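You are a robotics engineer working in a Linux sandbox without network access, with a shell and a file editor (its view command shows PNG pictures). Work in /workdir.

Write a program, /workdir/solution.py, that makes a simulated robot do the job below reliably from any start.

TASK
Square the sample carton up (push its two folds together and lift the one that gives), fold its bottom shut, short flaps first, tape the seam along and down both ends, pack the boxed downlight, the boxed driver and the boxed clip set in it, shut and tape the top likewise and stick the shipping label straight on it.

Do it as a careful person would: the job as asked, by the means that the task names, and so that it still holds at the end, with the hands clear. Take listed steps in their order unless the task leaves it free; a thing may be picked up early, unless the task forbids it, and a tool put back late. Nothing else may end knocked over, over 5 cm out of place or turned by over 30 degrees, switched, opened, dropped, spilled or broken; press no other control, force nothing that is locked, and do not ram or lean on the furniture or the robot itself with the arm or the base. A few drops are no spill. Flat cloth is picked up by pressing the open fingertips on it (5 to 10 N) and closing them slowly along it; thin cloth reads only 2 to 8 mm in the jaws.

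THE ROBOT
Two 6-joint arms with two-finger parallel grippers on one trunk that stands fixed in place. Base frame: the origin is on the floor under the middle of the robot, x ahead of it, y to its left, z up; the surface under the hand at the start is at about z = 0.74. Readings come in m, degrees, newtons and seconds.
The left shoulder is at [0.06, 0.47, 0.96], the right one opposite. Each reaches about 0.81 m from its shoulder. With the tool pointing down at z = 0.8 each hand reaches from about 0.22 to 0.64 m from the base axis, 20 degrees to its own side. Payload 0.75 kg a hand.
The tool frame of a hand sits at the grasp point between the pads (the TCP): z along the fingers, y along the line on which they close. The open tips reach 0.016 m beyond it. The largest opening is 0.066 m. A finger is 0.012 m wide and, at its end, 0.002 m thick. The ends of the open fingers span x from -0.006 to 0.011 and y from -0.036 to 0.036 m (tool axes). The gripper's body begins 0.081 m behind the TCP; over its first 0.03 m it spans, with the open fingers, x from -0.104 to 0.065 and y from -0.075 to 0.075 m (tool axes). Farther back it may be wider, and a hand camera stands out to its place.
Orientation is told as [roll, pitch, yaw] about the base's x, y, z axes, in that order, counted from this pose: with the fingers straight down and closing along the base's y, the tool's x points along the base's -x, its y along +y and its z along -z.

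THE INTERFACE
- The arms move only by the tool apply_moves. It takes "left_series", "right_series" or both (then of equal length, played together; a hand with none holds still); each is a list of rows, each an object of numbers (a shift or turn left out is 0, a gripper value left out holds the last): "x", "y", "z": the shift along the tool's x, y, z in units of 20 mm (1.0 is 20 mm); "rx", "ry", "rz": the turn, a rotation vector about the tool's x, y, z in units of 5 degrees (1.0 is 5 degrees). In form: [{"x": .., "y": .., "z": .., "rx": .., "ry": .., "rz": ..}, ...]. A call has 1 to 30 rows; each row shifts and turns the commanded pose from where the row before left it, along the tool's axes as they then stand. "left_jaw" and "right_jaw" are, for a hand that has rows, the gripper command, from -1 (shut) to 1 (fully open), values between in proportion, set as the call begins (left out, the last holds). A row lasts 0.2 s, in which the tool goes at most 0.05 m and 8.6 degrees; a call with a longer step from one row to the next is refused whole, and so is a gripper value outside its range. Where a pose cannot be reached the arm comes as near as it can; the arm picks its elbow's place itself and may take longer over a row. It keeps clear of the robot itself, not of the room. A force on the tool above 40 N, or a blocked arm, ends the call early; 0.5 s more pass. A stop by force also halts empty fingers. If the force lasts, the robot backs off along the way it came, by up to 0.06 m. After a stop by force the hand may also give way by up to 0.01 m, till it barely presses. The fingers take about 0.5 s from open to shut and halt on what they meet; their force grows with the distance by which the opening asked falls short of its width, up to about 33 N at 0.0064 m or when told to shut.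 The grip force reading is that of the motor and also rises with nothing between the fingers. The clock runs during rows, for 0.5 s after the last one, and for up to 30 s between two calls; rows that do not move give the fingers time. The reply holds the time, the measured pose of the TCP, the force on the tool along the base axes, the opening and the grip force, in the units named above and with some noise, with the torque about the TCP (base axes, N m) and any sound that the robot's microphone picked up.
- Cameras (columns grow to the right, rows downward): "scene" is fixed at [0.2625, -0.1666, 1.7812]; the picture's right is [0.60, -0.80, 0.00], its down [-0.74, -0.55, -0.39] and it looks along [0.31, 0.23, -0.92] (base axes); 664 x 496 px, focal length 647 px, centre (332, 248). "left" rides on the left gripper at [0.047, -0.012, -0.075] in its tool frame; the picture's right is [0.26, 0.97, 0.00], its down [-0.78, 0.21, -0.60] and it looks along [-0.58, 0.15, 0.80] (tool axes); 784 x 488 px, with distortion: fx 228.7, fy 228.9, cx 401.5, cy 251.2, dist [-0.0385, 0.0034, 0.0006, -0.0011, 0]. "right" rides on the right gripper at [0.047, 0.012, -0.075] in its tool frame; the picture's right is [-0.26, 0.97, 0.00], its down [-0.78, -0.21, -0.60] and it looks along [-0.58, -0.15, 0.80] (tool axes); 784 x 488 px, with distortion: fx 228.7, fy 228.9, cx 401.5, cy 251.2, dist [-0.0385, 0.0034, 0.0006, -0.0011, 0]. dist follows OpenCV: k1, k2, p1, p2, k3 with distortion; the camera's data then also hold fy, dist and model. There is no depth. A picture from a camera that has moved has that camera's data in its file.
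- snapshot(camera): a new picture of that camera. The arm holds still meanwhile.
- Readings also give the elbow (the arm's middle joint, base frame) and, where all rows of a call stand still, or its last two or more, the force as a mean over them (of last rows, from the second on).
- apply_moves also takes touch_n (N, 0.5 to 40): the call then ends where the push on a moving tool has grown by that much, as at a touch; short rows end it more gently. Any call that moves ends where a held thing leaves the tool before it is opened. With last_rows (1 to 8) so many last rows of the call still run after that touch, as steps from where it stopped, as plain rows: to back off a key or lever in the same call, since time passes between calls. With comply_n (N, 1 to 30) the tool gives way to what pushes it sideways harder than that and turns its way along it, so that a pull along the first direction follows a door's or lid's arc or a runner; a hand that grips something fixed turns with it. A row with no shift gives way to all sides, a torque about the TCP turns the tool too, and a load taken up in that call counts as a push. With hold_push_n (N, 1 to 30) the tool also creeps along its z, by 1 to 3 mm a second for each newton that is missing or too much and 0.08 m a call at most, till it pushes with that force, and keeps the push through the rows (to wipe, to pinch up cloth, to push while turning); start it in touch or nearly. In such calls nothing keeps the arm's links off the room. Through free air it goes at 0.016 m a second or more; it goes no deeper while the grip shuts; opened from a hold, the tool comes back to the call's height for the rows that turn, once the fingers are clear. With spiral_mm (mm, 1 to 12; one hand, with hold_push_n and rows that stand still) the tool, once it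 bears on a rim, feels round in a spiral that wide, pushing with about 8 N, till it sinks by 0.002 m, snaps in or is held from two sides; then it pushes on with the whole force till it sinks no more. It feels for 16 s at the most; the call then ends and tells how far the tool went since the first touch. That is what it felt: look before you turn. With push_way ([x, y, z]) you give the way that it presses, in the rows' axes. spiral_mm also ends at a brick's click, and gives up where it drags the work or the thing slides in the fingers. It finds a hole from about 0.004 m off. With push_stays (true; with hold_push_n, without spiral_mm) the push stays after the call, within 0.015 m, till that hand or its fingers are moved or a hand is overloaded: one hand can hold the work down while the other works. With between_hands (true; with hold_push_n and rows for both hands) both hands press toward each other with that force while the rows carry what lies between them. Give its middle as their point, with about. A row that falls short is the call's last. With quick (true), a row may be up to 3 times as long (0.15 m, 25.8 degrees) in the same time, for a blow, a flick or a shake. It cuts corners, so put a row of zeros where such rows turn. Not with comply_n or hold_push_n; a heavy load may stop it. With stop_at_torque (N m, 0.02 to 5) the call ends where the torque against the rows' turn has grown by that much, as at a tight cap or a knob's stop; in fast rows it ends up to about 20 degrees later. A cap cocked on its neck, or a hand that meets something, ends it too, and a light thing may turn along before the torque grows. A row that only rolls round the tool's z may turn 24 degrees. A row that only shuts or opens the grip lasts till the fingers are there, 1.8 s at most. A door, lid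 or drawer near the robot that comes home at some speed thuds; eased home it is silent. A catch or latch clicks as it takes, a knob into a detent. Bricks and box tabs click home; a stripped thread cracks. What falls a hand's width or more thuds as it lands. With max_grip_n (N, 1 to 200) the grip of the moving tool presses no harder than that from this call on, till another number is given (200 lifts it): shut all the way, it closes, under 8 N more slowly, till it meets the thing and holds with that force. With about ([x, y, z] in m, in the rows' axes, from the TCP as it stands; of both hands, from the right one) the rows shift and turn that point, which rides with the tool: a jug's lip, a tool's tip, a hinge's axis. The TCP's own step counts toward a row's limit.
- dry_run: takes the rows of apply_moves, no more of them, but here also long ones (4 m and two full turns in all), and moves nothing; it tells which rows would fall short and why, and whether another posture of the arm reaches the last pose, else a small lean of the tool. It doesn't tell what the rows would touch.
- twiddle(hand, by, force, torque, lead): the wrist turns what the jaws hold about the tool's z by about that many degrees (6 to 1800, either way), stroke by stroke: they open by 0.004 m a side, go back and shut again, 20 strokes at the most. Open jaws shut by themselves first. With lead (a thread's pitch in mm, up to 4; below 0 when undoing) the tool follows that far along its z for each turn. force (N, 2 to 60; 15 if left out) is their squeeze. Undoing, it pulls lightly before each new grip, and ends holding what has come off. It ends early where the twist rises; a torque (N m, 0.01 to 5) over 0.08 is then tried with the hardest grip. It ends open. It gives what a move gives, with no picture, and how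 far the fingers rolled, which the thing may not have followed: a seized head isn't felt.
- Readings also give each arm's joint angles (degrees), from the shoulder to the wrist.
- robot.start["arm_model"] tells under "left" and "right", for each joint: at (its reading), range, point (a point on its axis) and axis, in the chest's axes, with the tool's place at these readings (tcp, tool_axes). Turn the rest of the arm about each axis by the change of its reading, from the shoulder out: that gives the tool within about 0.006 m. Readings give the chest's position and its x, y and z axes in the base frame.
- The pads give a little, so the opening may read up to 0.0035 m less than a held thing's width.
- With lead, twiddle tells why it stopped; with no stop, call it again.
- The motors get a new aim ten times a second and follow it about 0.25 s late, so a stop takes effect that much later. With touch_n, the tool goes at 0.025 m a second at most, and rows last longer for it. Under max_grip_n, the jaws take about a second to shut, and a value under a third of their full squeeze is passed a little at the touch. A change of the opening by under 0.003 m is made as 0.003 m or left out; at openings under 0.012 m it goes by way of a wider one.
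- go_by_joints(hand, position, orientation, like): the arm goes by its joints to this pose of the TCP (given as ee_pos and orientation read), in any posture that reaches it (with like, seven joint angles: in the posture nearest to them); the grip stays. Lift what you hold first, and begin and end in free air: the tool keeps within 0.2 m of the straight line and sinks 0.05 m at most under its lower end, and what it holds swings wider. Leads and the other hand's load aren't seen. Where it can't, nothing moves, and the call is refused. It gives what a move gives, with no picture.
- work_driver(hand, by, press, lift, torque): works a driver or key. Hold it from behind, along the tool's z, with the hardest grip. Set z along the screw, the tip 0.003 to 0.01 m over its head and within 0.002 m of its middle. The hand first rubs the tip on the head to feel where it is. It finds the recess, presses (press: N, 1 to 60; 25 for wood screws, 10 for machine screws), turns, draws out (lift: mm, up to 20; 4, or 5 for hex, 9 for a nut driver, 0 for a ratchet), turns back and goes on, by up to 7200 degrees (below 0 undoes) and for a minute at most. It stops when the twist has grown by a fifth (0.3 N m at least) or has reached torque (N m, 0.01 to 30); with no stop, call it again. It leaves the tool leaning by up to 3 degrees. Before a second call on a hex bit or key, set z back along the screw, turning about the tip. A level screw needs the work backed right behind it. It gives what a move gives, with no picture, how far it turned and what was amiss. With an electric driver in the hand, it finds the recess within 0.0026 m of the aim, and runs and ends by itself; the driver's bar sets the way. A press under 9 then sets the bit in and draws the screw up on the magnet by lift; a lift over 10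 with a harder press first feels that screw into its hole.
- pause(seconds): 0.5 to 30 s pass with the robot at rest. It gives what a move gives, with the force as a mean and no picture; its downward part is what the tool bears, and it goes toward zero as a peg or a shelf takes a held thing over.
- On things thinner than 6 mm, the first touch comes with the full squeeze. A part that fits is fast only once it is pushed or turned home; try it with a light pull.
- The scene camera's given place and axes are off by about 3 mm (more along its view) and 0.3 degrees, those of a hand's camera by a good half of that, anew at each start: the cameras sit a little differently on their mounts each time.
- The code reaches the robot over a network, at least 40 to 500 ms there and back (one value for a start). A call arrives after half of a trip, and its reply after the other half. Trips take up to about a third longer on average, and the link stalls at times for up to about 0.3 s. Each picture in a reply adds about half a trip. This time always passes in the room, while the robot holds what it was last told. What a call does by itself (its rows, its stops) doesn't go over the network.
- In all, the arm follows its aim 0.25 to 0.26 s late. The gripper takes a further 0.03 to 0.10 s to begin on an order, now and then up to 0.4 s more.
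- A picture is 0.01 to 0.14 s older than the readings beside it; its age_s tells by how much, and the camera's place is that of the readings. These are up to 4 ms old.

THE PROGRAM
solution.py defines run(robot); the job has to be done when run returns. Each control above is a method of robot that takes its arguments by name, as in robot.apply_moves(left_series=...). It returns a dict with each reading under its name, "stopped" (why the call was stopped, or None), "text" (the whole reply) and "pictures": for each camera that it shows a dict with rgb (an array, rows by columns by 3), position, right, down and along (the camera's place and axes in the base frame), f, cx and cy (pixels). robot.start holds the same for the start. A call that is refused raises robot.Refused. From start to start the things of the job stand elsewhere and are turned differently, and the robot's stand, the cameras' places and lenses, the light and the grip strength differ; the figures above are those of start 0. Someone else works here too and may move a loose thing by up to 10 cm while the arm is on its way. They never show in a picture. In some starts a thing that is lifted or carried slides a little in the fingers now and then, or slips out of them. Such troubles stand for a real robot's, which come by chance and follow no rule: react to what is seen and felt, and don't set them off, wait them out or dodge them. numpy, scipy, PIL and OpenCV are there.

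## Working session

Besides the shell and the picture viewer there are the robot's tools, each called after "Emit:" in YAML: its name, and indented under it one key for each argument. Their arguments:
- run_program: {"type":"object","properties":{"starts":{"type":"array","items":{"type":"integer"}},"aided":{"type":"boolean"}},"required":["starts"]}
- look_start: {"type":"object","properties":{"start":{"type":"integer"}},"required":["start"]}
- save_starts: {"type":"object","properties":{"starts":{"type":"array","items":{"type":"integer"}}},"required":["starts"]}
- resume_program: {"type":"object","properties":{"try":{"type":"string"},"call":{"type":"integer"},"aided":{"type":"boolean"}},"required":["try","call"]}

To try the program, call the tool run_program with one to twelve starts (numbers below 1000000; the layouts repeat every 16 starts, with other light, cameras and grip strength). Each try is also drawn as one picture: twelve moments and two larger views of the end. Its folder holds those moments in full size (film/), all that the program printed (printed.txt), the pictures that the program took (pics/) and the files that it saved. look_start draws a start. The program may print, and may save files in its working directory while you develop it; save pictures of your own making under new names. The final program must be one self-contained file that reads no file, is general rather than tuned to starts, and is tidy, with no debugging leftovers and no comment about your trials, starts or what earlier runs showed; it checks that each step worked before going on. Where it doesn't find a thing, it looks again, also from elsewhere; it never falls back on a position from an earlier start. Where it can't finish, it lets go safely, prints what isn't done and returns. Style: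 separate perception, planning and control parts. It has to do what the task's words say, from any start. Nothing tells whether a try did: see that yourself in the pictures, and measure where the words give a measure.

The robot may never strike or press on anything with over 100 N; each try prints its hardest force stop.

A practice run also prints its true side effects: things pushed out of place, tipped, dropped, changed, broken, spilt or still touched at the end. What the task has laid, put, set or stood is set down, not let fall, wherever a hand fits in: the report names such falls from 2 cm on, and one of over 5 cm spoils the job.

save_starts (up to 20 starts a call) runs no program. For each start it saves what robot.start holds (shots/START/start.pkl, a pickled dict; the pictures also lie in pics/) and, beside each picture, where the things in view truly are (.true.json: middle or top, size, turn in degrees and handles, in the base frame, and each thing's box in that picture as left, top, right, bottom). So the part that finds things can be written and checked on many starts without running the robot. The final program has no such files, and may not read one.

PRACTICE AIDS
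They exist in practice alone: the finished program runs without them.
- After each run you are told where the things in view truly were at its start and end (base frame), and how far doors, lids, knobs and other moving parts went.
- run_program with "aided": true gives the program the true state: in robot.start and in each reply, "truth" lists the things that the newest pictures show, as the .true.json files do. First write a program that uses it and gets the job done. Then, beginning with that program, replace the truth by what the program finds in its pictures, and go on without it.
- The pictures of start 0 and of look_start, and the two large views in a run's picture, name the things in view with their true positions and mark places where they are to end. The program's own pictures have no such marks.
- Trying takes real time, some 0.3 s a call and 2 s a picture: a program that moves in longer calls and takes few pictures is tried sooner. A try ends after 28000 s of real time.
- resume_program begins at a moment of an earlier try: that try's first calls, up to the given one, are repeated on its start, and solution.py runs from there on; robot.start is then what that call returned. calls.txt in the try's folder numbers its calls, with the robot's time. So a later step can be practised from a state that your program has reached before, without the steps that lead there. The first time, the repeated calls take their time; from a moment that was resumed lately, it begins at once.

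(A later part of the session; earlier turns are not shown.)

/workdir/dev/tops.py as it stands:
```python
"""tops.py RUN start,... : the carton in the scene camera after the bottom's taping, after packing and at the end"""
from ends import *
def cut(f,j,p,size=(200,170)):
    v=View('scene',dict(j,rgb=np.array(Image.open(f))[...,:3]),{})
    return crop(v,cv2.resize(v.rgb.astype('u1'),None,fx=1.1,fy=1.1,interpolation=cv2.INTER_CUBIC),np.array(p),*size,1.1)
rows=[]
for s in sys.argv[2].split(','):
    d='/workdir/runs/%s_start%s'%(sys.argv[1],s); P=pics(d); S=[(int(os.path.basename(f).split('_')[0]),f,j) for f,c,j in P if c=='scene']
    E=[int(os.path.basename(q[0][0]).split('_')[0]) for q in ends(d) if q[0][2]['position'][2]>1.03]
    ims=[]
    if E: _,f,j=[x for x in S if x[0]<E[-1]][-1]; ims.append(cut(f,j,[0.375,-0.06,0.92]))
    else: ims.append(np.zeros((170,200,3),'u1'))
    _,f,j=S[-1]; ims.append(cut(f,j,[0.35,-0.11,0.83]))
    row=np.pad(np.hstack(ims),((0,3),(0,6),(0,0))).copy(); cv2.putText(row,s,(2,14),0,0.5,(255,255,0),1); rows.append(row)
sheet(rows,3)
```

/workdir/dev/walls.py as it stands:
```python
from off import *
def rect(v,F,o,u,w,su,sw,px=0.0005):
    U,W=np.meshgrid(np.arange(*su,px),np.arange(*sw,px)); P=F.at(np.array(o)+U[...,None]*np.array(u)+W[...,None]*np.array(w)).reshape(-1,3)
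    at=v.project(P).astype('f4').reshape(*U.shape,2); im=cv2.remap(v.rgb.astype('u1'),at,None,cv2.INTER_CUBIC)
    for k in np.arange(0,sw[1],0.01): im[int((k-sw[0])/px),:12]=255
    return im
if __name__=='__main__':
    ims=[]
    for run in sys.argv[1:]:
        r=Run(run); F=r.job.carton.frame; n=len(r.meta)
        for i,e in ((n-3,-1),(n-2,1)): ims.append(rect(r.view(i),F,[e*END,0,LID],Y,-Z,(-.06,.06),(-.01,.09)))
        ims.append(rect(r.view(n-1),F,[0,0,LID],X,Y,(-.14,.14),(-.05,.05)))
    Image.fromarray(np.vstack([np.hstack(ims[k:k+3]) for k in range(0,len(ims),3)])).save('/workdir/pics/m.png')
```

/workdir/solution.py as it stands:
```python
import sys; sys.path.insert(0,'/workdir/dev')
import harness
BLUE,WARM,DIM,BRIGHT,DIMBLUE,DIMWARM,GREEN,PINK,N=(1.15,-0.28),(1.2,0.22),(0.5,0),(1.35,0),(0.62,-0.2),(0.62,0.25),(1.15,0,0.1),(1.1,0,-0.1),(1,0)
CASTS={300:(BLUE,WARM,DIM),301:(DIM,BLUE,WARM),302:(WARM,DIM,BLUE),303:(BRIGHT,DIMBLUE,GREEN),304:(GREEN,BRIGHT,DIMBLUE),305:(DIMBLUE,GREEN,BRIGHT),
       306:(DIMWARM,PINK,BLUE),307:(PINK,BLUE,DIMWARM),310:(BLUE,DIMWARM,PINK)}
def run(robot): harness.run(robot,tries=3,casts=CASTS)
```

Emit:
run_program:
  starts: [237,238,240,300,301,302,303,304,305,306,307,310]
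  aided: true

```text
start 237: the program ran to its end; ended at 1850 s after 976 calls; force stops 0; side effects: none; picture: runs/110_start237/film.png
truly, at the start (base frame, m): sample carton middle [0.35, -0.073, 0.742], turned -103.0 degrees; boxed downlight middle [0.545, 0.239, 0.761], turned 69.0 degrees; sample carton inside top [0.306, -0.063, 0.828], turned -103.0 degrees; boxed driver middle [0.356, 0.312, 0.756], turned 36.0 degrees; boxed clip set middle [0.263, 0.189, 0.755], turned -166.0 degrees; shipping label middle [0.723, -0.276, 0.815], turned -102.0 degrees; sample carton left wall middle [0.357, -0.039, 0.749], turned to 2.0 degrees (shut 90.0, open 0.0); sample carton front bottom flap middle [0.258, -0.052, 0.742], turned to 0.0 degrees (shut 90.0, open 0.0); sample carton left bottom flap middle [0.27, -0.019, 0.749], turned to 0.0 degrees (shut 90.0, open 0.0); sample carton back wall middle [0.312, -0.239, 0.752], turned to 178.0 degrees (shut 90.0, open 0.0); sample carton left top flap middle [0.445, -0.059, 0.749], turned to 0.0 degrees (shut 90.0, open 0.0); sample carton front top flap middle [0.441, -0.094, 0.742], turned to 0.0 degrees (shut 90.0, open 0.0); sample carton back bottom flap middle [0.22, -0.218, 0.752], turned to 0.0 degrees (shut 90.0, open 0.0); sample carton back top flap middle [0.403, -0.259, 0.752], turned to 0.0 degrees (shut 90.0, open 0.0); red tape gun middle [0.482, -0.422, 0.769], turned 10.0 degrees
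truly, at the end (base frame, m): sample carton middle [0.347, -0.119, 0.792], turned 150.0 degrees; shipping label middle [0.365, -0.077, 0.845], turned -120.0 degrees; red tape gun middle [0.476, -0.421, 0.769], turned 8.0 degrees
truly, parts that move: sample carton left wall turns from 90 (shut) to 0 (open) degrees: 2 at the start, 2 to 135 on the way, 88 at the end; sample carton front bottom flap turns from 90 (shut) to 0 (open) degrees: 0 at the start, -0.1 to 90.4 on the way, 90 at the end; sample carton left bottom flap turns from 90 (shut) to 0 (open) degrees: 0 at the start, 0 to 154.4 on the way, 89.7 at the end; sample carton back wall turns from 90 (shut) to 0 (open) degrees: 178 at the start, 45 to 178 on the way, 92.1 at the end; sample carton left top flap turns from 90 (shut) to 0 (open) degrees: 0 at the start, 0 to 123.6 on the way, 89.8 at the end; sample carton front top flap turns from 90 (shut) to 0 (open) degrees: 0 at the start, -2.3 to 90.3 on the way, 90.1 at the end; sample carton back bottom flap turns from 90 (shut) to 0 (open) degrees: 0 at the start, -0.4 to 90.4 on the way, 89.9 at the end; sample carton back top flap turns from 90 (shut) to 0 (open) degrees: 0 at the start, -3.6 to 90.3 on the way, 89.9 at the end

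start 238: the program ran to its end; ended at 1877 s after 972 calls; force stops 0; side effects: none; picture: runs/110_start238/film.png
truly, at the start (base frame, m): sample carton middle [0.413, -0.025, 0.742], turned -68.0 degrees; boxed downlight middle [0.536, 0.162, 0.761], turned -4.0 degrees; sample carton inside top [0.372, -0.042, 0.828], turned -68.0 degrees; boxed driver middle [0.61, 0.044, 0.756], turned -107.0 degrees; boxed clip set middle [0.585, 0.306, 0.755], turned -115.0 degrees; shipping label middle [0.68, -0.275, 0.815], turned -115.0 degrees; sample carton back bottom flap middle [0.39, -0.217, 0.752], turned to 0.0 degrees (shut 90.0, open 0.0); sample carton back wall middle [0.477, -0.182, 0.752], turned to 178.0 degrees (shut 90.0, open 0.0); sample carton front bottom flap middle [0.326, -0.06, 0.742], turned to 0.0 degrees (shut 90.0, open 0.0); sample carton left bottom flap middle [0.316, -0.026, 0.749], turned to 0.0 degrees (shut 90.0, open 0.0); red tape gun middle [0.371, -0.418, 0.769], turned 6.0 degrees; sample carton back top flap middle [0.564, -0.147, 0.752], turned to 0.0 degrees (shut 90.0, open 0.0); sample carton left wall middle [0.4, 0.008, 0.749], turned to 2.0 degrees (shut 90.0, open 0.0); sample carton front top flap middle [0.5, 0.011, 0.742], turned to 0.0 degrees (shut 90.0, open 0.0); sample carton left top flap middle [0.483, 0.042, 0.749], turned to 0.0 degrees (shut 90.0, open 0.0); label feeder middle [0.703, -0.286, 0.777], turned -115.0 degrees
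truly, at the end (base frame, m): sample carton middle [0.35, -0.121, 0.792], turned 149.0 degrees; shipping label middle [0.371, -0.079, 0.845], turned -121.0 degrees; red tape gun middle [0.367, -0.416, 0.769], turned 5.0 degrees
truly, parts that move: sample carton back bottom flap turns from 90 (shut) to 0 (open) degrees: 0 at the start, 0 to 90.4 on the way, 90 at the end; sample carton back wall turns from 90 (shut) to 0 (open) degrees: 178 at the start, 45 to 178 on the way, 92.1 at the end; sample carton front bottom flap turns from 90 (shut) to 0 (open) degrees: 0 at the start, -0.1 to 90.4 on the way, 90 at the end; sample carton left bottom flap turns from 90 (shut) to 0 (open) degrees: 0 at the start, 0 to 154.4 on the way, 89.7 at the end; sample carton back top flap turns from 90 (shut) to 0 (open) degrees: 0 at the start, -2.1 to 90.3 on the way, 89.9 at the end; sample carton left wall turns from 90 (shut) to 0 (open) degrees: 2 at the start, 2 to 135 on the way, 87.9 at the end; sample carton front top flap turns from 90 (shut) to 0 (open) degrees: 0 at the start, -3.1 to 90.3 on the way, 90.1 at the end; sample carton left top flap turns from 90 (shut) to 0 (open) degrees: 0 at the start, 0 to 123.3 on the way, 89.8 at the end
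Trouble: a move was stopped: stopped in row 9 (right hand): the held thing left the tool; the commanded pose is now the measured one

start 240: the program ran to its end; ended at 1938 s after 916 calls; force stops 0; side effects: none; picture: runs/110_start240/film.png
truly, at the start (base frame, m): sample carton middle [0.475, 0.081, 0.742], turned -90.0 degrees; boxed downlight middle [0.659, 0.42, 0.761], turned 134.0 degrees; sample carton inside top [0.43, 0.081, 0.828], turned -90.0 degrees; boxed driver middle [0.39, 0.306, 0.756], turned -177.0 degrees; boxed clip set middle [0.688, 0.228, 0.755], turned -43.0 degrees; shipping label middle [0.71, -0.204, 0.815], turned -90.0 degrees; sample carton left bottom flap middle [0.385, 0.116, 0.749], turned to 0.0 degrees (shut 90.0, open 0.0); sample carton back bottom flap middle [0.381, -0.089, 0.752], turned to 0.0 degrees (shut 90.0, open 0.0); sample carton left wall middle [0.475, 0.116, 0.749], turned to 2.0 degrees (shut 90.0, open 0.0); sample carton front bottom flap middle [0.381, 0.081, 0.742], turned to 0.0 degrees (shut 90.0, open 0.0); sample carton back wall middle [0.475, -0.089, 0.752], turned to 178.0 degrees (shut 90.0, open 0.0); sample carton left top flap middle [0.565, 0.116, 0.749], turned to 0.0 degrees (shut 90.0, open 0.0); sample carton front top flap middle [0.569, 0.081, 0.742], turned to 0.0 degrees (shut 90.0, open 0.0); sample carton back top flap middle [0.569, -0.089, 0.752], turned to 0.0 degrees (shut 90.0, open 0.0)
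truly, at the end (base frame, m): sample carton middle [0.382, -0.116, 0.792], turned 150.0 degrees; shipping label middle [0.4, -0.07, 0.845], turned -120.0 degrees
truly, parts that move: sample carton left bottom flap turns from 90 (shut) to 0 (open) degrees: 0 at the start, 0 to 154.2 on the way, 89.7 at the end; sample carton back bottom flap turns from 90 (shut) to 0 (open) degrees: 0 at the start, -0.2 to 90.4 on the way, 89.9 at the end; sample carton left wall turns from 90 (shut) to 0 (open) degrees: 2 at the start, 2 to 135 on the way, 87.8 at the end; sample carton front bottom flap turns from 90 (shut) to 0 (open) degrees: 0 at the start, 0 to 90.4 on the way, 90 at the end; sample carton back wall turns from 90 (shut) to 0 (open) degrees: 178 at the start, 45 to 178 on the way, 92.2 at the end; sample carton left top flap turns from 90 (shut) to 0 (open) degrees: 0 at the start, 0 to 122.3 on the way, 89.8 at the end; sample carton front top flap turns from 90 (shut) to 0 (open) degrees: 0 at the start, -2.4 to 90.3 on the way, 90.1 at the end; sample carton back top flap turns from 90 (shut) to 0 (open) degrees: 0 at the start, -5.2 to 90.3 on the way, 89.9 at the end

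start 300: the program ran to its end; ended at 1883 s after 946 calls; force stops 0; side effects: none; picture: runs/110_start300/film.png
truly, at the start (base frame, m): sample carton middle [0.427, -0.102, 0.742], turned -88.0 degrees; boxed downlight middle [0.651, 0.137, 0.761], turned 67.0 degrees; sample carton inside top [0.382, -0.104, 0.828], turned -88.0 degrees; boxed driver middle [0.413, 0.124, 0.756], turned 97.0 degrees; boxed clip set middle [0.547, 0.334, 0.755], turned 90.0 degrees; shipping label middle [0.713, -0.28, 0.815], turned -70.0 degrees; sample carton front bottom flap middle [0.333, -0.106, 0.742], turned to 0.0 degrees (shut 90.0, open 0.0); sample carton left bottom flap middle [0.336, -0.07, 0.749], turned to 0.0 degrees (shut 90.0, open 0.0); sample carton back bottom flap middle [0.339, -0.275, 0.752], turned to 0.0 degrees (shut 90.0, open 0.0); sample carton left wall middle [0.425, -0.067, 0.749], turned to 2.0 degrees (shut 90.0, open 0.0); sample carton back wall middle [0.433, -0.272, 0.752], turned to 178.0 degrees (shut 90.0, open 0.0); sample carton left top flap middle [0.515, -0.064, 0.749], turned to 0.0 degrees (shut 90.0, open 0.0); sample carton front top flap middle [0.521, -0.099, 0.742], turned to 0.0 degrees (shut 90.0, open 0.0); sample carton back top flap middle [0.527, -0.269, 0.752], turned to 0.0 degrees (shut 90.0, open 0.0)
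truly, at the end (base frame, m): sample carton middle [0.379, -0.121, 0.792], turned 151.0 degrees; shipping label middle [0.398, -0.077, 0.845], turned -119.0 degrees
truly, parts that move: sample carton front bottom flap turns from 90 (shut) to 0 (open) degrees: 0 at the start, 0 to 90.4 on the way, 90 at the end; sample carton left bottom flap turns from 90 (shut) to 0 (open) degrees: 0 at the start, 0 to 153.3 on the way, 89.7 at the end; sample carton back bottom flap turns from 90 (shut) to 0 (open) degrees: 0 at the start, -0.6 to 90.4 on the way, 89.8 at the end; sample carton left wall turns from 90 (shut) to 0 (open) degrees: 2 at the start, 2 to 135 on the way, 87.9 at the end; sample carton back wall turns from 90 (shut) to 0 (open) degrees: 178 at the start, 45 to 178 on the way, 92.1 at the end; sample carton left top flap turns from 90 (shut) to 0 (open) degrees: 0 at the start, 0 to 123.5 on the way, 89.8 at the end; sample carton front top flap turns from 90 (shut) to 0 (open) degrees: 0 at the start, -2.1 to 90.3 on the way, 90.1 at the end; sample carton back top flap turns from 90 (shut) to 0 (open) degrees: 0 at the start, -1.5 to 90.3 on the way, 89.9 at the end

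start 301: the program ran to its end; ended at 2511 s after 1156 calls; force stops 0; side effects: none; picture: runs/110_start301/film.png
truly, at the start (base frame, m): boxed downlight middle [0.545, 0.239, 0.761], turned 69.0 degrees; sample carton inside top [0.306, -0.063, 0.828], turned -103.0 degrees; boxed driver middle [0.356, 0.312, 0.756], turned 36.0 degrees; boxed clip set middle [0.263, 0.189, 0.755], turned -166.0 degrees; shipping label middle [0.723, -0.276, 0.815], turned -102.0 degrees; sample carton left wall middle [0.357, -0.039, 0.749], turned to 2.0 degrees (shut 90.0, open 0.0); sample carton front bottom flap middle [0.258, -0.052, 0.742], turned to 0.0 degrees (shut 90.0, open 0.0); sample carton left bottom flap middle [0.27, -0.019, 0.749], turned to 0.0 degrees (shut 90.0, open 0.0); sample carton back wall middle [0.312, -0.239, 0.752], turned to 178.0 degrees (shut 90.0, open 0.0); sample carton front top flap middle [0.441, -0.094, 0.742], turned to 0.0 degrees (shut 90.0, open 0.0); sample carton left top flap middle [0.445, -0.059, 0.749], turned to 0.0 degrees (shut 90.0, open 0.0); sample carton back bottom flap middle [0.221, -0.218, 0.752], turned to 0.0 degrees (shut 90.0, open 0.0); sample carton back top flap middle [0.404, -0.259, 0.752], turned to 0.0 degrees (shut 90.0, open 0.0); red tape gun middle [0.482, -0.422, 0.769], turned 10.0 degrees
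truly, at the end (base frame, m): sample carton middle [0.346, -0.118, 0.792], turned 150.0 degrees; shipping label middle [0.364, -0.077, 0.845], turned -120.0 degrees; red tape gun middle [0.483, -0.415, 0.769], turned 8.0 degrees
truly, parts that move: sample carton left wall turns from 90 (shut) to 0 (open) degrees: 2 at the start, 2 to 135 on the way, 88.1 at the end; sample carton front bottom flap turns from 90 (shut) to 0 (open) degrees: 0 at the start, -0.1 to 90.4 on the way, 90 at the end; sample carton left bottom flap turns from 90 (shut) to 0 (open) degrees: 0 at the start, 0 to 153.5 on the way, 89.7 at the end; sample carton back wall turns from 90 (shut) to 0 (open) degrees: 178 at the start, 45 to 178 on the way, 91.9 at the end; sample carton front top flap turns from 90 (shut) to 0 (open) degrees: 0 at the start, -2.8 to 90.3 on the way, 90.1 at the end; sample carton left top flap turns from 90 (shut) to 0 (open) degrees: 0 at the start, 0 to 124.4 on the way, 89.8 at the end; sample carton back bottom flap turns from 90 (shut) to 0 (open) degrees: 0 at the start, -0.5 to 90.4 on the way, 89.9 at the end; sample carton back top flap turns from 90 (shut) to 0 (open) degrees: 0 at the start, -1.3 to 90.3 on the way, 89.9 at the end
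Trouble: the downlight has been moved

start 302: the program ran to its end; ended at 1896 s after 1003 calls; force stops 0; side effects: none; picture: runs/110_start302/film.png
truly, at the start (base frame, m): sample carton middle [0.413, -0.025, 0.742], turned -68.0 degrees; boxed downlight middle [0.536, 0.162, 0.761], turned -4.0 degrees; sample carton inside top [0.372, -0.041, 0.828], turned -68.0 degrees; boxed driver middle [0.61, 0.044, 0.756], turned -107.0 degrees; boxed clip set middle [0.585, 0.306, 0.755], turned -115.0 degrees; shipping label middle [0.68, -0.275, 0.815], turned -115.0 degrees; sample carton front bottom flap middle [0.326, -0.06, 0.742], turned to 0.0 degrees (shut 90.0, open 0.0); sample carton left bottom flap middle [0.316, -0.026, 0.749], turned to 0.0 degrees (shut 90.0, open 0.0); sample carton back bottom flap middle [0.39, -0.217, 0.752], turned to 0.0 degrees (shut 90.0, open 0.0); sample carton left wall middle [0.4, 0.008, 0.749], turned to 2.0 degrees (shut 90.0, open 0.0); sample carton back wall middle [0.477, -0.182, 0.752], turned to 178.0 degrees (shut 90.0, open 0.0); sample carton left top flap middle [0.483, 0.042, 0.749], turned to 0.0 degrees (shut 90.0, open 0.0); sample carton front top flap middle [0.5, 0.011, 0.742], turned to 0.0 degrees (shut 90.0, open 0.0); sample carton back top flap middle [0.564, -0.147, 0.752], turned to 0.0 degrees (shut 90.0, open 0.0); red tape gun middle [0.371, -0.417, 0.769], turned 6.0 degrees
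truly, at the end (base frame, m): sample carton middle [0.345, -0.12, 0.792], turned 150.0 degrees; shipping label middle [0.363, -0.075, 0.845], turned -120.0 degrees; red tape gun middle [0.364, -0.407, 0.769], turned 8.0 degrees
truly, parts that move: sample carton front bottom flap turns from 90 (shut) to 0 (open) degrees: 0 at the start, -0.3 to 90.4 on the way, 90 at the end; sample carton left bottom flap turns from 90 (shut) to 0 (open) degrees: 0 at the start, 0 to 153.7 on the way, 89.7 at the end; sample carton back bottom flap turns from 90 (shut) to 0 (open) degrees: 0 at the start, 0 to 90.4 on the way, 90 at the end; sample carton left wall turns from 90 (shut) to 0 (open) degrees: 2 at the start, 2 to 135 on the way, 88 at the end; sample carton back wall turns from 90 (shut) to 0 (open) degrees: 178 at the start, 45 to 178 on the way, 92 at the end; sample carton left top flap turns from 90 (shut) to 0 (open) degrees: 0 at the start, 0 to 121.6 on the way, 89.8 at the end; sample carton front top flap turns from 90 (shut) to 0 (open) degrees: 0 at the start, -3.5 to 90.3 on the way, 90.1 at the end; sample carton back top flap turns from 90 (shut) to 0 (open) degrees: 0 at the start, -1.1 to 90.3 on the way, 89.9 at the end
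Trouble: the driver is not in the hand

start 303: the program ran to its end; ended at 1828 s after 929 calls; force stops 0; side effects: none; picture: runs/110_start303/film.png
truly, at the start (base frame, m): sample carton middle [0.441, 0.066, 0.742], turned -95.0 degrees; boxed downlight middle [0.574, 0.36, 0.761], turned 77.0 degrees; sample carton inside top [0.396, 0.07, 0.828], turned -95.0 degrees; boxed driver middle [0.454, 0.29, 0.756], turned -92.0 degrees; boxed clip set middle [0.341, 0.255, 0.755], turned 166.0 degrees; shipping label middle [0.705, -0.274, 0.815], turned -112.0 degrees; sample carton back bottom flap middle [0.332, -0.095, 0.752], turned to 0.0 degrees (shut 90.0, open 0.0); sample carton front bottom flap middle [0.347, 0.075, 0.742], turned to 0.0 degrees (shut 90.0, open 0.0); sample carton left wall middle [0.444, 0.101, 0.749], turned to 2.0 degrees (shut 90.0, open 0.0); sample carton back wall middle [0.426, -0.103, 0.752], turned to 178.0 degrees (shut 90.0, open 0.0); sample carton left bottom flap middle [0.354, 0.109, 0.749], turned to 0.0 degrees (shut 90.0, open 0.0); sample carton left top flap middle [0.534, 0.093, 0.749], turned to 0.0 degrees (shut 90.0, open 0.0); sample carton front top flap middle [0.534, 0.058, 0.742], turned to 0.0 degrees (shut 90.0, open 0.0); sample carton back top flap middle [0.519, -0.111, 0.752], turned to 0.0 degrees (shut 90.0, open 0.0)
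truly, at the end (base frame, m): sample carton middle [0.343, -0.121, 0.792], turned 150.0 degrees; shipping label middle [0.36, -0.076, 0.845], turned -120.0 degrees; red tape gun middle [0.433, -0.365, 0.769], turned 6.0 degrees
truly, parts that move: sample carton back bottom flap turns from 90 (shut) to 0 (open) degrees: 0 at the start, -0.3 to 90.4 on the way, 89.9 at the end; sample carton front bottom flap turns from 90 (shut) to 0 (open) degrees: 0 at the start, 0 to 90.4 on the way, 90 at the end; sample carton left wall turns from 90 (shut) to 0 (open) degrees: 2 at the start, 2 to 135 on the way, 88 at the end; sample carton back wall turns from 90 (shut) to 0 (open) degrees: 178 at the start, 45 to 178 on the way, 92 at the end; sample carton left bottom flap turns from 90 (shut) to 0 (open) degrees: 0 at the start, 0 to 153.9 on the way, 89.7 at the end; sample carton left top flap turns from 90 (shut) to 0 (open) degrees: 0 at the start, 0 to 119.3 on the way, 89.9 at the end; sample carton front top flap turns from 90 (shut) to 0 (open) degrees: 0 at the start, -3.1 to 90.3 on the way, 90.1 at the end; sample carton back top flap turns from 90 (shut) to 0 (open) degrees: 0 at the start, -3.7 to 90.3 on the way, 89.9 at the end

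start 304: the program ran to its end; ended at 2007 s after 1049 calls; force stops 0; side effects: none; picture: runs/110_start304/film.png
truly, at the start (base frame, m): sample carton middle [0.475, 0.081, 0.742], turned -90.0 degrees; boxed downlight middle [0.659, 0.42, 0.761], turned 134.0 degrees; sample carton inside top [0.43, 0.081, 0.828], turned -90.0 degrees; boxed driver middle [0.39, 0.306, 0.756], turned -176.0 degrees; boxed clip set middle [0.688, 0.228, 0.755], turned -43.0 degrees; shipping label middle [0.71, -0.204, 0.815], turned -90.0 degrees; sample carton back bottom flap middle [0.381, -0.089, 0.752], turned to 0.0 degrees (shut 90.0, open 0.0); sample carton front bottom flap middle [0.381, 0.081, 0.742], turned to 0.0 degrees (shut 90.0, open 0.0); sample carton left bottom flap middle [0.385, 0.116, 0.749], turned to 0.0 degrees (shut 90.0, open 0.0); sample carton back wall middle [0.475, -0.089, 0.752], turned to 178.0 degrees (shut 90.0, open 0.0); sample carton left wall middle [0.475, 0.116, 0.749], turned to 2.0 degrees (shut 90.0, open 0.0); sample carton back top flap middle [0.569, -0.089, 0.752], turned to 0.0 degrees (shut 90.0, open 0.0); sample carton front top flap middle [0.569, 0.081, 0.742], turned to 0.0 degrees (shut 90.0, open 0.0); sample carton left top flap middle [0.565, 0.116, 0.749], turned to 0.0 degrees (shut 90.0, open 0.0)
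truly, at the end (base frame, m): sample carton middle [0.383, -0.117, 0.792], turned 150.0 degrees; shipping label middle [0.402, -0.077, 0.845], turned -120.0 degrees
truly, parts that move: sample carton back bottom flap turns from 90 (shut) to 0 (open) degrees: 0 at the start, -0.4 to 90.4 on the way, 89.9 at the end; sample carton front bottom flap turns from 90 (shut) to 0 (open) degrees: 0 at the start, -0.1 to 90.4 on the way, 90 at the end; sample carton left bottom flap turns from 90 (shut) to 0 (open) degrees: 0 at the start, 0 to 153.6 on the way, 89.7 at the end; sample carton back wall turns from 90 (shut) to 0 (open) degrees: 178 at the start, 45 to 178 on the way, 91.9 at the end; sample carton left wall turns from 90 (shut) to 0 (open) degrees: 2 at the start, 2 to 135 on the way, 88.1 at the end; sample carton back top flap turns from 90 (shut) to 0 (open) degrees: 0 at the start, -1.7 to 90.3 on the way, 89.9 at the end; sample carton front top flap turns from 90 (shut) to 0 (open) degrees: 0 at the start, -2 to 90.3 on the way, 90.2 at the end; sample carton left top flap turns from 90 (shut) to 0 (open) degrees: 0 at the start, 0 to 124.4 on the way, 90 at the end

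start 305: the program ran to its end; ended at 2174 s after 955 calls; force stops 0; side effects: none; picture: runs/110_start305/film.png
truly, at the start (base frame, m): boxed downlight middle [0.456, 0.383, 0.761], turned -96.0 degrees; sample carton inside top [0.434, 0.04, 0.828], turned -125.0 degrees; boxed driver middle [0.34, 0.224, 0.756], turned 52.0 degrees; boxed clip set middle [0.237, 0.282, 0.755], turned -101.0 degrees; shipping label middle [0.686, -0.228, 0.815], turned -74.0 degrees; sample carton back bottom flap middle [0.296, -0.071, 0.752], turned to 0.0 degrees (shut 90.0, open 0.0); sample carton back wall middle [0.373, -0.125, 0.752], turned to 178.0 degrees (shut 90.0, open 0.0); sample carton back top flap middle [0.45, -0.179, 0.752], turned to 0.0 degrees (shut 90.0, open 0.0); sample carton front bottom flap middle [0.394, 0.068, 0.742], turned to 0.0 degrees (shut 90.0, open 0.0); sample carton left bottom flap middle [0.417, 0.094, 0.749], turned to 0.0 degrees (shut 90.0, open 0.0); sample carton left wall middle [0.491, 0.043, 0.749], turned to 2.0 degrees (shut 90.0, open 0.0); sample carton front top flap middle [0.547, -0.04, 0.742], turned to 0.0 degrees (shut 90.0, open 0.0); sample carton left top flap middle [0.564, -0.009, 0.749], turned to 0.0 degrees (shut 90.0, open 0.0); red tape gun middle [0.451, -0.434, 0.769], turned -6.0 degrees
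truly, at the end (base frame, m): sample carton middle [0.344, -0.12, 0.792], turned 151.0 degrees; shipping label middle [0.364, -0.079, 0.845], turned -119.0 degrees; red tape gun middle [0.447, -0.429, 0.769], turned -3.0 degrees
truly, parts that move: sample carton back bottom flap turns from 90 (shut) to 0 (open) degrees: 0 at the start, -0.2 to 90.4 on the way, 89.9 at the end; sample carton back wall turns from 90 (shut) to 0 (open) degrees: 178 at the start, 45 to 178 on the way, 92 at the end; sample carton back top flap turns from 90 (shut) to 0 (open) degrees: 0 at the start, -3.6 to 90.3 on the way, 89.8 at the end; sample carton front bottom flap turns from 90 (shut) to 0 (open) degrees: 0 at the start, -0.2 to 90.4 on the way, 90 at the end; sample carton left bottom flap turns from 90 (shut) to 0 (open) degrees: 0 at the start, 0 to 154 on the way, 89.7 at the end; sample carton left wall turns from 90 (shut) to 0 (open) degrees: 2 at the start, 2 to 135 on the way, 88 at the end; sample carton front top flap turns from 90 (shut) to 0 (open) degrees: 0 at the start, -3.7 to 90.3 on the way, 90 at the end; sample carton left top flap turns from 90 (shut) to 0 (open) degrees: 0 at the start, 0 to 122.9 on the way, 89.7 at the end

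start 306: the program ran to its end; ended at 1972 s after 979 calls; force stops 0; side effects: none; picture: runs/110_start306/film.png
truly, at the start (base frame, m): sample carton middle [0.375, -0.019, 0.742], turned -90.0 degrees; boxed downlight middle [0.459, 0.278, 0.761], turned -105.0 degrees; sample carton inside top [0.33, -0.019, 0.828], turned -90.0 degrees; boxed driver middle [0.582, -0.021, 0.756], turned 45.0 degrees; boxed clip set middle [0.221, 0.209, 0.755], turned -92.0 degrees; shipping label middle [0.61, -0.304, 0.815], turned -90.0 degrees; sample carton left wall middle [0.375, 0.016, 0.749], turned to 2.0 degrees (shut 90.0, open 0.0); sample carton back wall middle [0.375, -0.189, 0.752], turned to 178.0 degrees (shut 90.0, open 0.0); sample carton back bottom flap middle [0.281, -0.189, 0.752], turned to 0.0 degrees (shut 90.0, open 0.0); sample carton left top flap middle [0.465, 0.016, 0.749], turned to 0.0 degrees (shut 90.0, open 0.0); sample carton left bottom flap middle [0.285, 0.016, 0.749], turned to 0.0 degrees (shut 90.0, open 0.0); sample carton front bottom flap middle [0.281, -0.019, 0.742], turned to 0.0 degrees (shut 90.0, open 0.0); sample carton back top flap middle [0.469, -0.189, 0.752], turned to 0.0 degrees (shut 90.0, open 0.0); sample carton front top flap middle [0.469, -0.019, 0.742], turned to 0.0 degrees (shut 90.0, open 0.0); leaflet middle [0.764, 0.056, 0.873], turned -90.0 degrees; red tape gun middle [0.399, -0.457, 0.769], turned 5.0 degrees
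truly, at the end (base frame, m): sample carton middle [0.344, -0.121, 0.792], turned 150.0 degrees; shipping label middle [0.363, -0.08, 0.845], turned -120.0 degrees; red tape gun middle [0.395, -0.457, 0.769], turned 7.0 degrees
truly, parts that move: sample carton left wall turns from 90 (shut) to 0 (open) degrees: 2 at the start, 2 to 135 on the way, 87.9 at the end; sample carton back wall turns from 90 (shut) to 0 (open) degrees: 178 at the start, 45 to 178 on the way, 92.1 at the end; sample carton back bottom flap turns from 90 (shut) to 0 (open) degrees: 0 at the start, -0.3 to 90.4 on the way, 89.9 at the end; sample carton left top flap turns from 90 (shut) to 0 (open) degrees: 0 at the start, 0 to 120.8 on the way, 89.8 at the end; sample carton left bottom flap turns from 90 (shut) to 0 (open) degrees: 0 at the start, 0 to 154 on the way, 89.7 at the end; sample carton front bottom flap turns from 90 (shut) to 0 (open) degrees: 0 at the start, 0 to 90.4 on the way, 90 at the end; sample carton back top flap turns from 90 (shut) to 0 (open) degrees: 0 at the start, -3 to 90.3 on the way, 89.9 at the end; sample carton front top flap turns from 90 (shut) to 0 (open) degrees: 0 at the start, -2 to 90.3 on the way, 90.1 at the end

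start 307: the program ran to its end; ended at 1742 s after 883 calls; force stops 0; side effects: none; picture: runs/110_start307/film.png
truly, at the start (base frame, m): sample carton middle [0.375, -0.019, 0.742], turned -90.0 degrees; boxed downlight middle [0.511, 0.307, 0.761], turned -18.0 degrees; sample carton inside top [0.33, -0.019, 0.828], turned -90.0 degrees; boxed driver middle [0.406, 0.17, 0.756], turned 120.0 degrees; boxed clip set middle [0.256, 0.273, 0.755], turned -83.0 degrees; shipping label middle [0.61, -0.304, 0.815], turned -90.0 degrees; sample carton back wall middle [0.375, -0.189, 0.752], turned to 178.0 degrees (shut 90.0, open 0.0); sample carton back bottom flap middle [0.281, -0.189, 0.752], turned to 0.0 degrees (shut 90.0, open 0.0); sample carton front bottom flap middle [0.281, -0.019, 0.742], turned to 0.0 degrees (shut 90.0, open 0.0); sample carton left wall middle [0.375, 0.016, 0.749], turned to 2.0 degrees (shut 90.0, open 0.0); sample carton left bottom flap middle [0.285, 0.016, 0.749], turned to 0.0 degrees (shut 90.0, open 0.0); sample carton back top flap middle [0.469, -0.189, 0.752], turned to 0.0 degrees (shut 90.0, open 0.0); sample carton front top flap middle [0.469, -0.019, 0.742], turned to 0.0 degrees (shut 90.0, open 0.0); sample carton left top flap middle [0.465, 0.016, 0.749], turned to 0.0 degrees (shut 90.0, open 0.0); label feeder middle [0.636, -0.304, 0.777], turned -90.0 degrees; red tape gun middle [0.399, -0.457, 0.769], turned 5.0 degrees
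truly, at the end (base frame, m): sample carton middle [0.346, -0.124, 0.792], turned 150.0 degrees; shipping label middle [0.365, -0.082, 0.845], turned -120.0 degrees; red tape gun middle [0.397, -0.447, 0.769], turned 4.0 degrees
truly, parts that move: sample carton back wall turns from 90 (shut) to 0 (open) degrees: 178 at the start, 45 to 178 on the way, 92 at the end; sample carton back bottom flap turns from 90 (shut) to 0 (open) degrees: 0 at the start, -0.5 to 90.4 on the way, 89.9 at the end; sample carton front bottom flap turns from 90 (shut) to 0 (open) degrees: 0 at the start, -0.2 to 90.4 on the way, 90 at the end; sample carton left wall turns from 90 (shut) to 0 (open) degrees: 2 at the start, 2 to 135 on the way, 88 at the end; sample carton left bottom flap turns from 90 (shut) to 0 (open) degrees: 0 at the start, 0 to 153.8 on the way, 89.7 at the end; sample carton back top flap turns from 90 (shut) to 0 (open) degrees: 0 at the start, -4.6 to 90.3 on the way, 89.9 at the end; sample carton front top flap turns from 90 (shut) to 0 (open) degrees: 0 at the start, -3.5 to 90.3 on the way, 90.1 at the end; sample carton left top flap turns from 90 (shut) to 0 (open) degrees: 0 at the start, 0 to 119.5 on the way, 89.8 at the end

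start 310: the program ran to its end; ended at 1982 s after 949 calls; force stops 0; side effects: none; picture: runs/110_start310/film.png
truly, at the start (base frame, m): sample carton middle [0.425, -0.069, 0.742], turned -90.0 degrees; boxed downlight middle [0.558, 0.236, 0.761], turned 100.0 degrees; sample carton inside top [0.38, -0.069, 0.828], turned -90.0 degrees; boxed driver middle [0.455, 0.196, 0.756], turned -94.0 degrees; boxed clip set middle [0.348, 0.267, 0.755], turned -172.0 degrees; shipping label middle [0.66, -0.354, 0.815], turned -90.0 degrees; sample carton back bottom flap middle [0.331, -0.239, 0.752], turned to 0.0 degrees (shut 90.0, open 0.0); sample carton back wall middle [0.425, -0.239, 0.752], turned to 178.0 degrees (shut 90.0, open 0.0); sample carton front bottom flap middle [0.331, -0.069, 0.742], turned to 0.0 degrees (shut 90.0, open 0.0); sample carton back top flap middle [0.519, -0.239, 0.752], turned to 0.0 degrees (shut 90.0, open 0.0); sample carton left bottom flap middle [0.335, -0.034, 0.749], turned to 0.0 degrees (shut 90.0, open 0.0); sample carton left wall middle [0.425, -0.034, 0.749], turned to 2.0 degrees (shut 90.0, open 0.0); sample carton front top flap middle [0.519, -0.069, 0.742], turned to 0.0 degrees (shut 90.0, open 0.0); sample carton left top flap middle [0.515, -0.034, 0.749], turned to 0.0 degrees (shut 90.0, open 0.0); red tape gun middle [0.449, -0.507, 0.769], turned 5.0 degrees; label feeder middle [0.686, -0.354, 0.777], turned -90.0 degrees
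truly, at the end (base frame, m): sample carton middle [0.351, -0.118, 0.792], turned 150.0 degrees; shipping label middle [0.369, -0.073, 0.845], turned -119.0 degrees; red tape gun middle [0.449, -0.506, 0.769], turned 10.0 degrees
truly, parts that move: sample carton back bottom flap turns from 90 (shut) to 0 (open) degrees: 0 at the start, -0.4 to 90.4 on the way, 90 at the end; sample carton back wall turns from 90 (shut) to 0 (open) degrees: 178 at the start, 45 to 178 on the way, 92 at the end; sample carton front bottom flap turns from 90 (shut) to 0 (open) degrees: 0 at the start, -0.2 to 90.4 on the way, 90 at the end; sample carton back top flap turns from 90 (shut) to 0 (open) degrees: 0 at the start, -3.2 to 90.3 on the way, 89.9 at the end; sample carton left bottom flap turns from 90 (shut) to 0 (open) degrees: 0 at the start, 0 to 154 on the way, 89.7 at the end; sample carton left wall turns from 90 (shut) to 0 (open) degrees: 2 at the start, 2 to 135 on the way, 88 at the end; sample carton front top flap turns from 90 (shut) to 0 (open) degrees: 0 at the start, -2.2 to 90.3 on the way, 90.1 at the end; sample carton left top flap turns from 90 (shut) to 0 (open) degrees: 0 at the start, 0 to 124.4 on the way, 89.9 at the end
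```

```bash
cd /workdir; cp dev/final_107.py solution.py; for d in runs/109_start*; do echo "== $d $(grep CASTS $d/log.txt | cut -c11-)"; grep -E "TROUBLE|ELSEWHERE|WITHOUT|EXC|again|CLOSE|REFUSED" $d/log.txt | grep -v MARK | cut -c1-220; done
```

```text
== runs/109_start* grep: runs/109_start*/log.txt: No such file or directory
grep: runs/109_start*/log.txt: No such file or directory
```

```bash
cd /workdir; for d in runs/110_start*; do echo "== $d $(grep CASTS $d/log.txt | cut -c11-)"; grep -E "TROUBLE|ELSEWHERE|WITHOUT|EXC|again|CLOSE|REFUSED" $d/log.txt | grep -v MARK | cut -c1-220; done; ./py dev/ends.py 110 237,238,240,300,301,302,303,304,305,306,307,310 | tr '\n' ' '
```

```text
== runs/110_start237 {}
== runs/110_start238 {}
833/1616 TROUBLE Trouble a move was stopped: stopped in row 9 (right hand): the held thing left the tool; the commanded pose is now the measured one return_gun:2922 put_gun_back:2942 move:2212 play:2230 check:2246
== runs/110_start240 {}
886/1876 REFUSED go_by_joints it found no way there; nothing moved
== runs/110_start300 {'scene': (1.15, -0.28), 'left': (1.2, 0.22), 'right': (0.5, 0)}
== runs/110_start301 {'scene': (0.5, 0), 'left': (1.15, -0.28), 'right': (1.2, 0.22)}
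80/165    CLOSE downlight
83/165 TROUBLE Trouble the downlight has been moved make_room:2543 <genexpr>:2543 set_aside:2562 transfer:2595 pick_box:2608
== runs/110_start302 {'scene': (1.2, 0.22), 'left': (0.5, 0), 'right': (1.15, -0.28)}
116/180 TROUBLE Trouble the driver is not in the hand make_room:2543 <genexpr>:2543 set_aside:2562 transfer:2595 pick_box:2616
127/189 ELSEWHERE clip set left 252/255 doubt 0.3 [250] []
580/1107 ELSEWHERE driver left 105/115 doubt 0.8 [100] []
== runs/110_start303 {'scene': (1.35, 0), 'left': (0.62, -0.2), 'right': (1.15, 0, 0.1)}
== runs/110_start304 {'scene': (1.15, 0, 0.1), 'left': (1.35, 0), 'right': (0.62, -0.2)}
== runs/110_start305 {'scene': (0.62, -0.2), 'left': (1.15, 0, 0.1), 'right': (1.35, 0)}
== runs/110_start306 {'scene': (0.62, 0.25), 'left': (1.1, 0, -0.1), 'right': (1.15, -0.28)}
== runs/110_start307 {'scene': (1.1, 0, -0.1), 'left': (1.15, -0.28), 'right': (0.62, 0.25)}
== runs/110_start310 {'scene': (1.15, -0.28), 'left': (0.62, 0.25), 'right': (1.1, 0, -0.1)}
237 ['508_right.png', '925_right.png'] 238 ['489_right.png', '923_right.png'] 240 ['452_right.png', '863_right.png'] 300 ['497_right.png', '898_right.png'] 301 ['535_right.png', '982_right.png', '1112_right.png'] 302 ['530_right.png', '957_right.png'] 303 ['476_right.png', '885_right.png'] 304 ['857_right.png', '1004_right.png'] 305 ['477_right.png', '913_right.png'] 306 ['524_right.png', '933_right.png'] 307 ['425_right.png', '836_right.png'] 310 ['484_right.png', '899_right.png'] 
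```

View /workdir/pics/m.png

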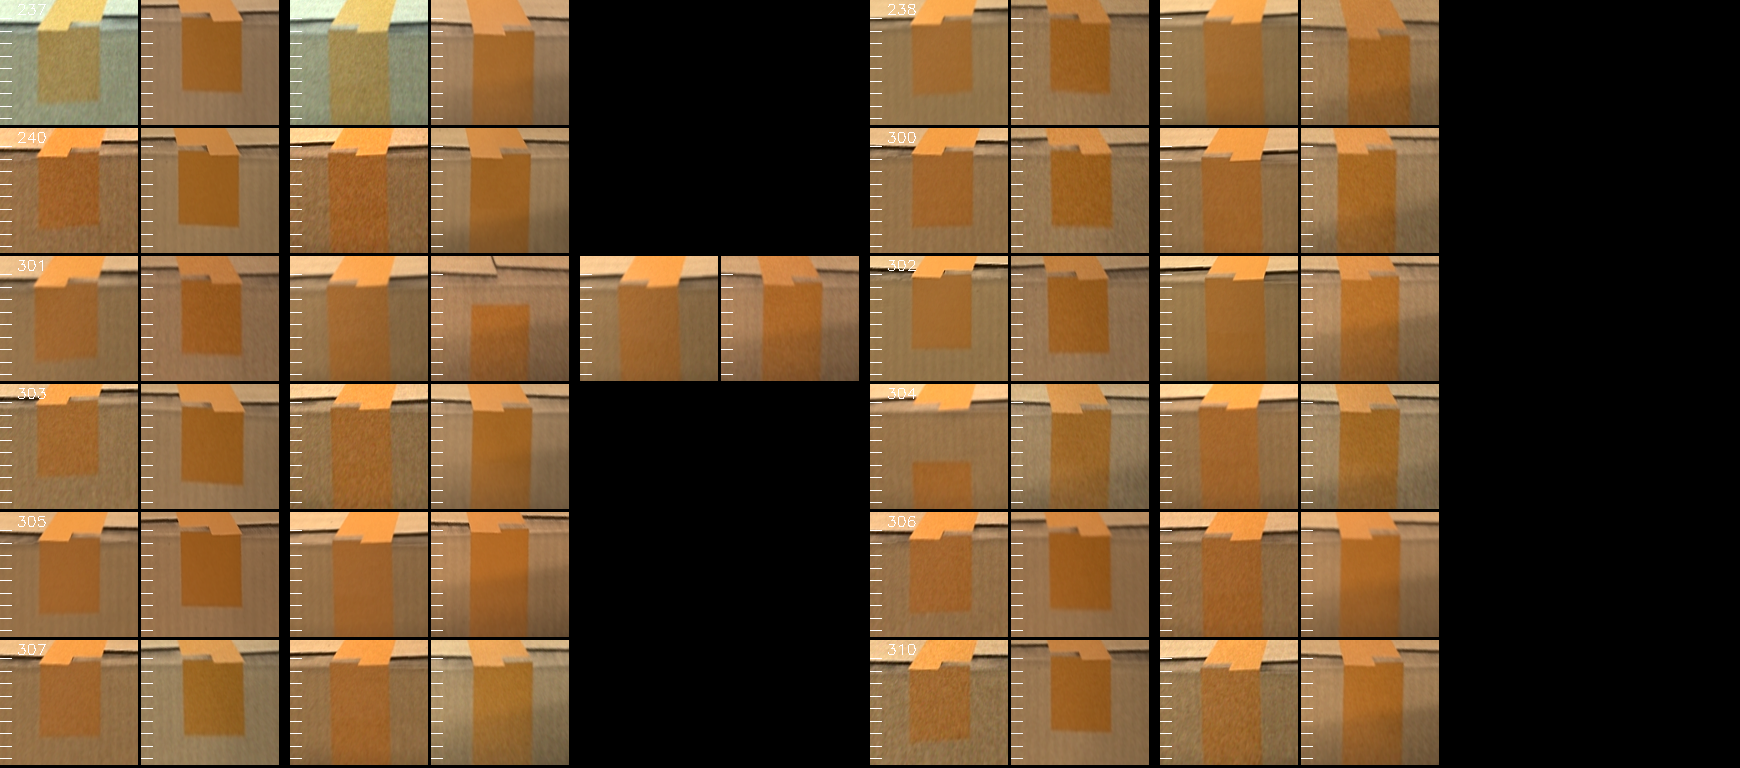

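```bash
cd /workdir; ./py dev/tops.py 110 237,238,240,300,301,302,303,304,305,306,307,310; grep -E "seam|MARK" runs/110_start304/log.txt | cut -c1-200; echo; awk -F/ '$1>=905 && $1<=985' runs/110_start301/log.txt | grep -v -E "tracked|MARK" | cut -c1-215
```

```text
66/112 === MARK before making room
121/186 === MARK before squaring the carton up
175/354 === MARK before standing it up
197/405 === MARK before folding the bottom's short flaps
219/494 === MARK before shutting and taping the bottom
275/636 === MARK before tape
423/866    seam [38 38 39] [56 50 49 53 54 53 54 55 55 55 55 56 57 56 57 55 56 55 57 58 56 56 56] [86 80 74]
424/868 === MARK before turning the carton over
447/926 === MARK before packing the downlight
495/996 === MARK before packing the driver
537/1051 === MARK before packing the clip set
582/1109 === MARK before folding the top's short flaps
617/1225 === MARK before shutting and taping the top
680/1387 === MARK before tape
832/1639    seam [ 0  0 45] [53 52 51 51 52 54 54 54 54 55 56 54 55 53 55 55 56 56 54 54 52 52 52] [63 60 57]
833/1642 === MARK before again [-1]
979/1878    seam [44 42 43] [55 53 52 52 52 53 53 55 55 55 55 56 56 53 54 57 57 57 56 55 53 54 54] [64 62 62]
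980/1881 === MARK before laying the label on
1023/1957 === MARK before pressing the label on
1045/2005 === MARK before putting the tape gun back
1049/2007 === MARK before end

905/2001 G run -29 p20 rips 2 true [136  25 -29] est [102  -2  24] aim [94 -2 29] turn [  0.7  -3.9 -15.8] F [  8  -4 -10] tw 1.41 op 28.8 box [386 -39 792] 150 q [  98   34  101   58  -63 -113]
906/2004       pry 20.7 borne 0.92 op 28.8
908/2006 G run -10 p20 rips 2 true [135  25  -8] est [102  -2  44] aim [94 -2 48] turn [  0.7  -4.  -15.5] F [ 5  0 -7] tw 1.20 op 28.8 box [386 -39 792] 150 q [  98   32  101   59  -62 -115]
910/2011 HEARD snap
910/2011    OPENING right tape gun 28.3 -> 23.0
917/2024    in hand [37.4  0.9  6.1 -4.3  7.2 -1.2] 120 192
918/2024 G back true [-108  184   67] est [-103  182   67] aim [-99 179  62] turn [-0.   0.2  0.8] F [ 2  3 -6] tw 0.24 op 19.8 box [386 -40 792] 150 q [ 34 -28 137 -54 -21  29]
918/2024    lay 9.651020339343347
922/2032    in hand [39.   0.2  9.  -4.1  8.1 -1.7] 86 169
923/2032 G back true [-438  263   62] est [-432  266   61] aim [-428  259   56] turn [-0.1  0.5  0.4] F [ 5  0 -4] tw 0.50 op 19.3 box [386 -40 792] 150 q [-22  10 109 -90 -85  12]
923/2032    lay 9.643965133189965
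936/2066 T est [ 486. -423.  769.] 10 red tape gun [ 561 -459 1039] yaw -17.0 tilt 87
939/2066 C seen 190/209 doubt 0.3 [180, 164, 163, 146, 180] [(-130, 141), (-161, 163), (-279, 291), (0, 0)] est [388 -43 794] yaw 149.9 th 88 up [90 90 90 90] | true [386 -40 792] yaw 149.9 top [  0   0 100] bb=90 b
955/2103    seam [39 41 48] [59 59 49 25  0  0  0 -1  0  0  0  0  0  0  0  0  0  0 -1  0  0  0  0] [ 0 69 64]
966/2123 T est [ 486. -423.  769.] 10 red tape gun [ 483 -419  769] yaw 10.0 tilt 0
966/2123    lift 13 7 -35 8.977747853979395
966/2123    lift 13 7 -35 8.977747853979395
971/2134 T est [ 483. -424.  769.] 10 red tape gun [ 483 -419  769] yaw 10.0 tilt 0
971/2134    lift 13 7 -35 9.121629735107376
973/2140     at gun l [352 -20 851] miss [-1  3  0  0  0  0] F [-1  3 17] op 65 q [ 67  32  89 -39  35  60] | r [ 434 -446  746] miss [ 0 -1  0  0  0  0] F [-6  0  3] op 44 q [  -3   32  107 -163  -52  -20] |
978/2150    in hand [ 2.   1.   1.9 -3.  -2.4 -2. ] 154 266
983/2160    in hand [ 1.3  0.8  1.8 -3.2  0.2 -0.6] 140 182
```

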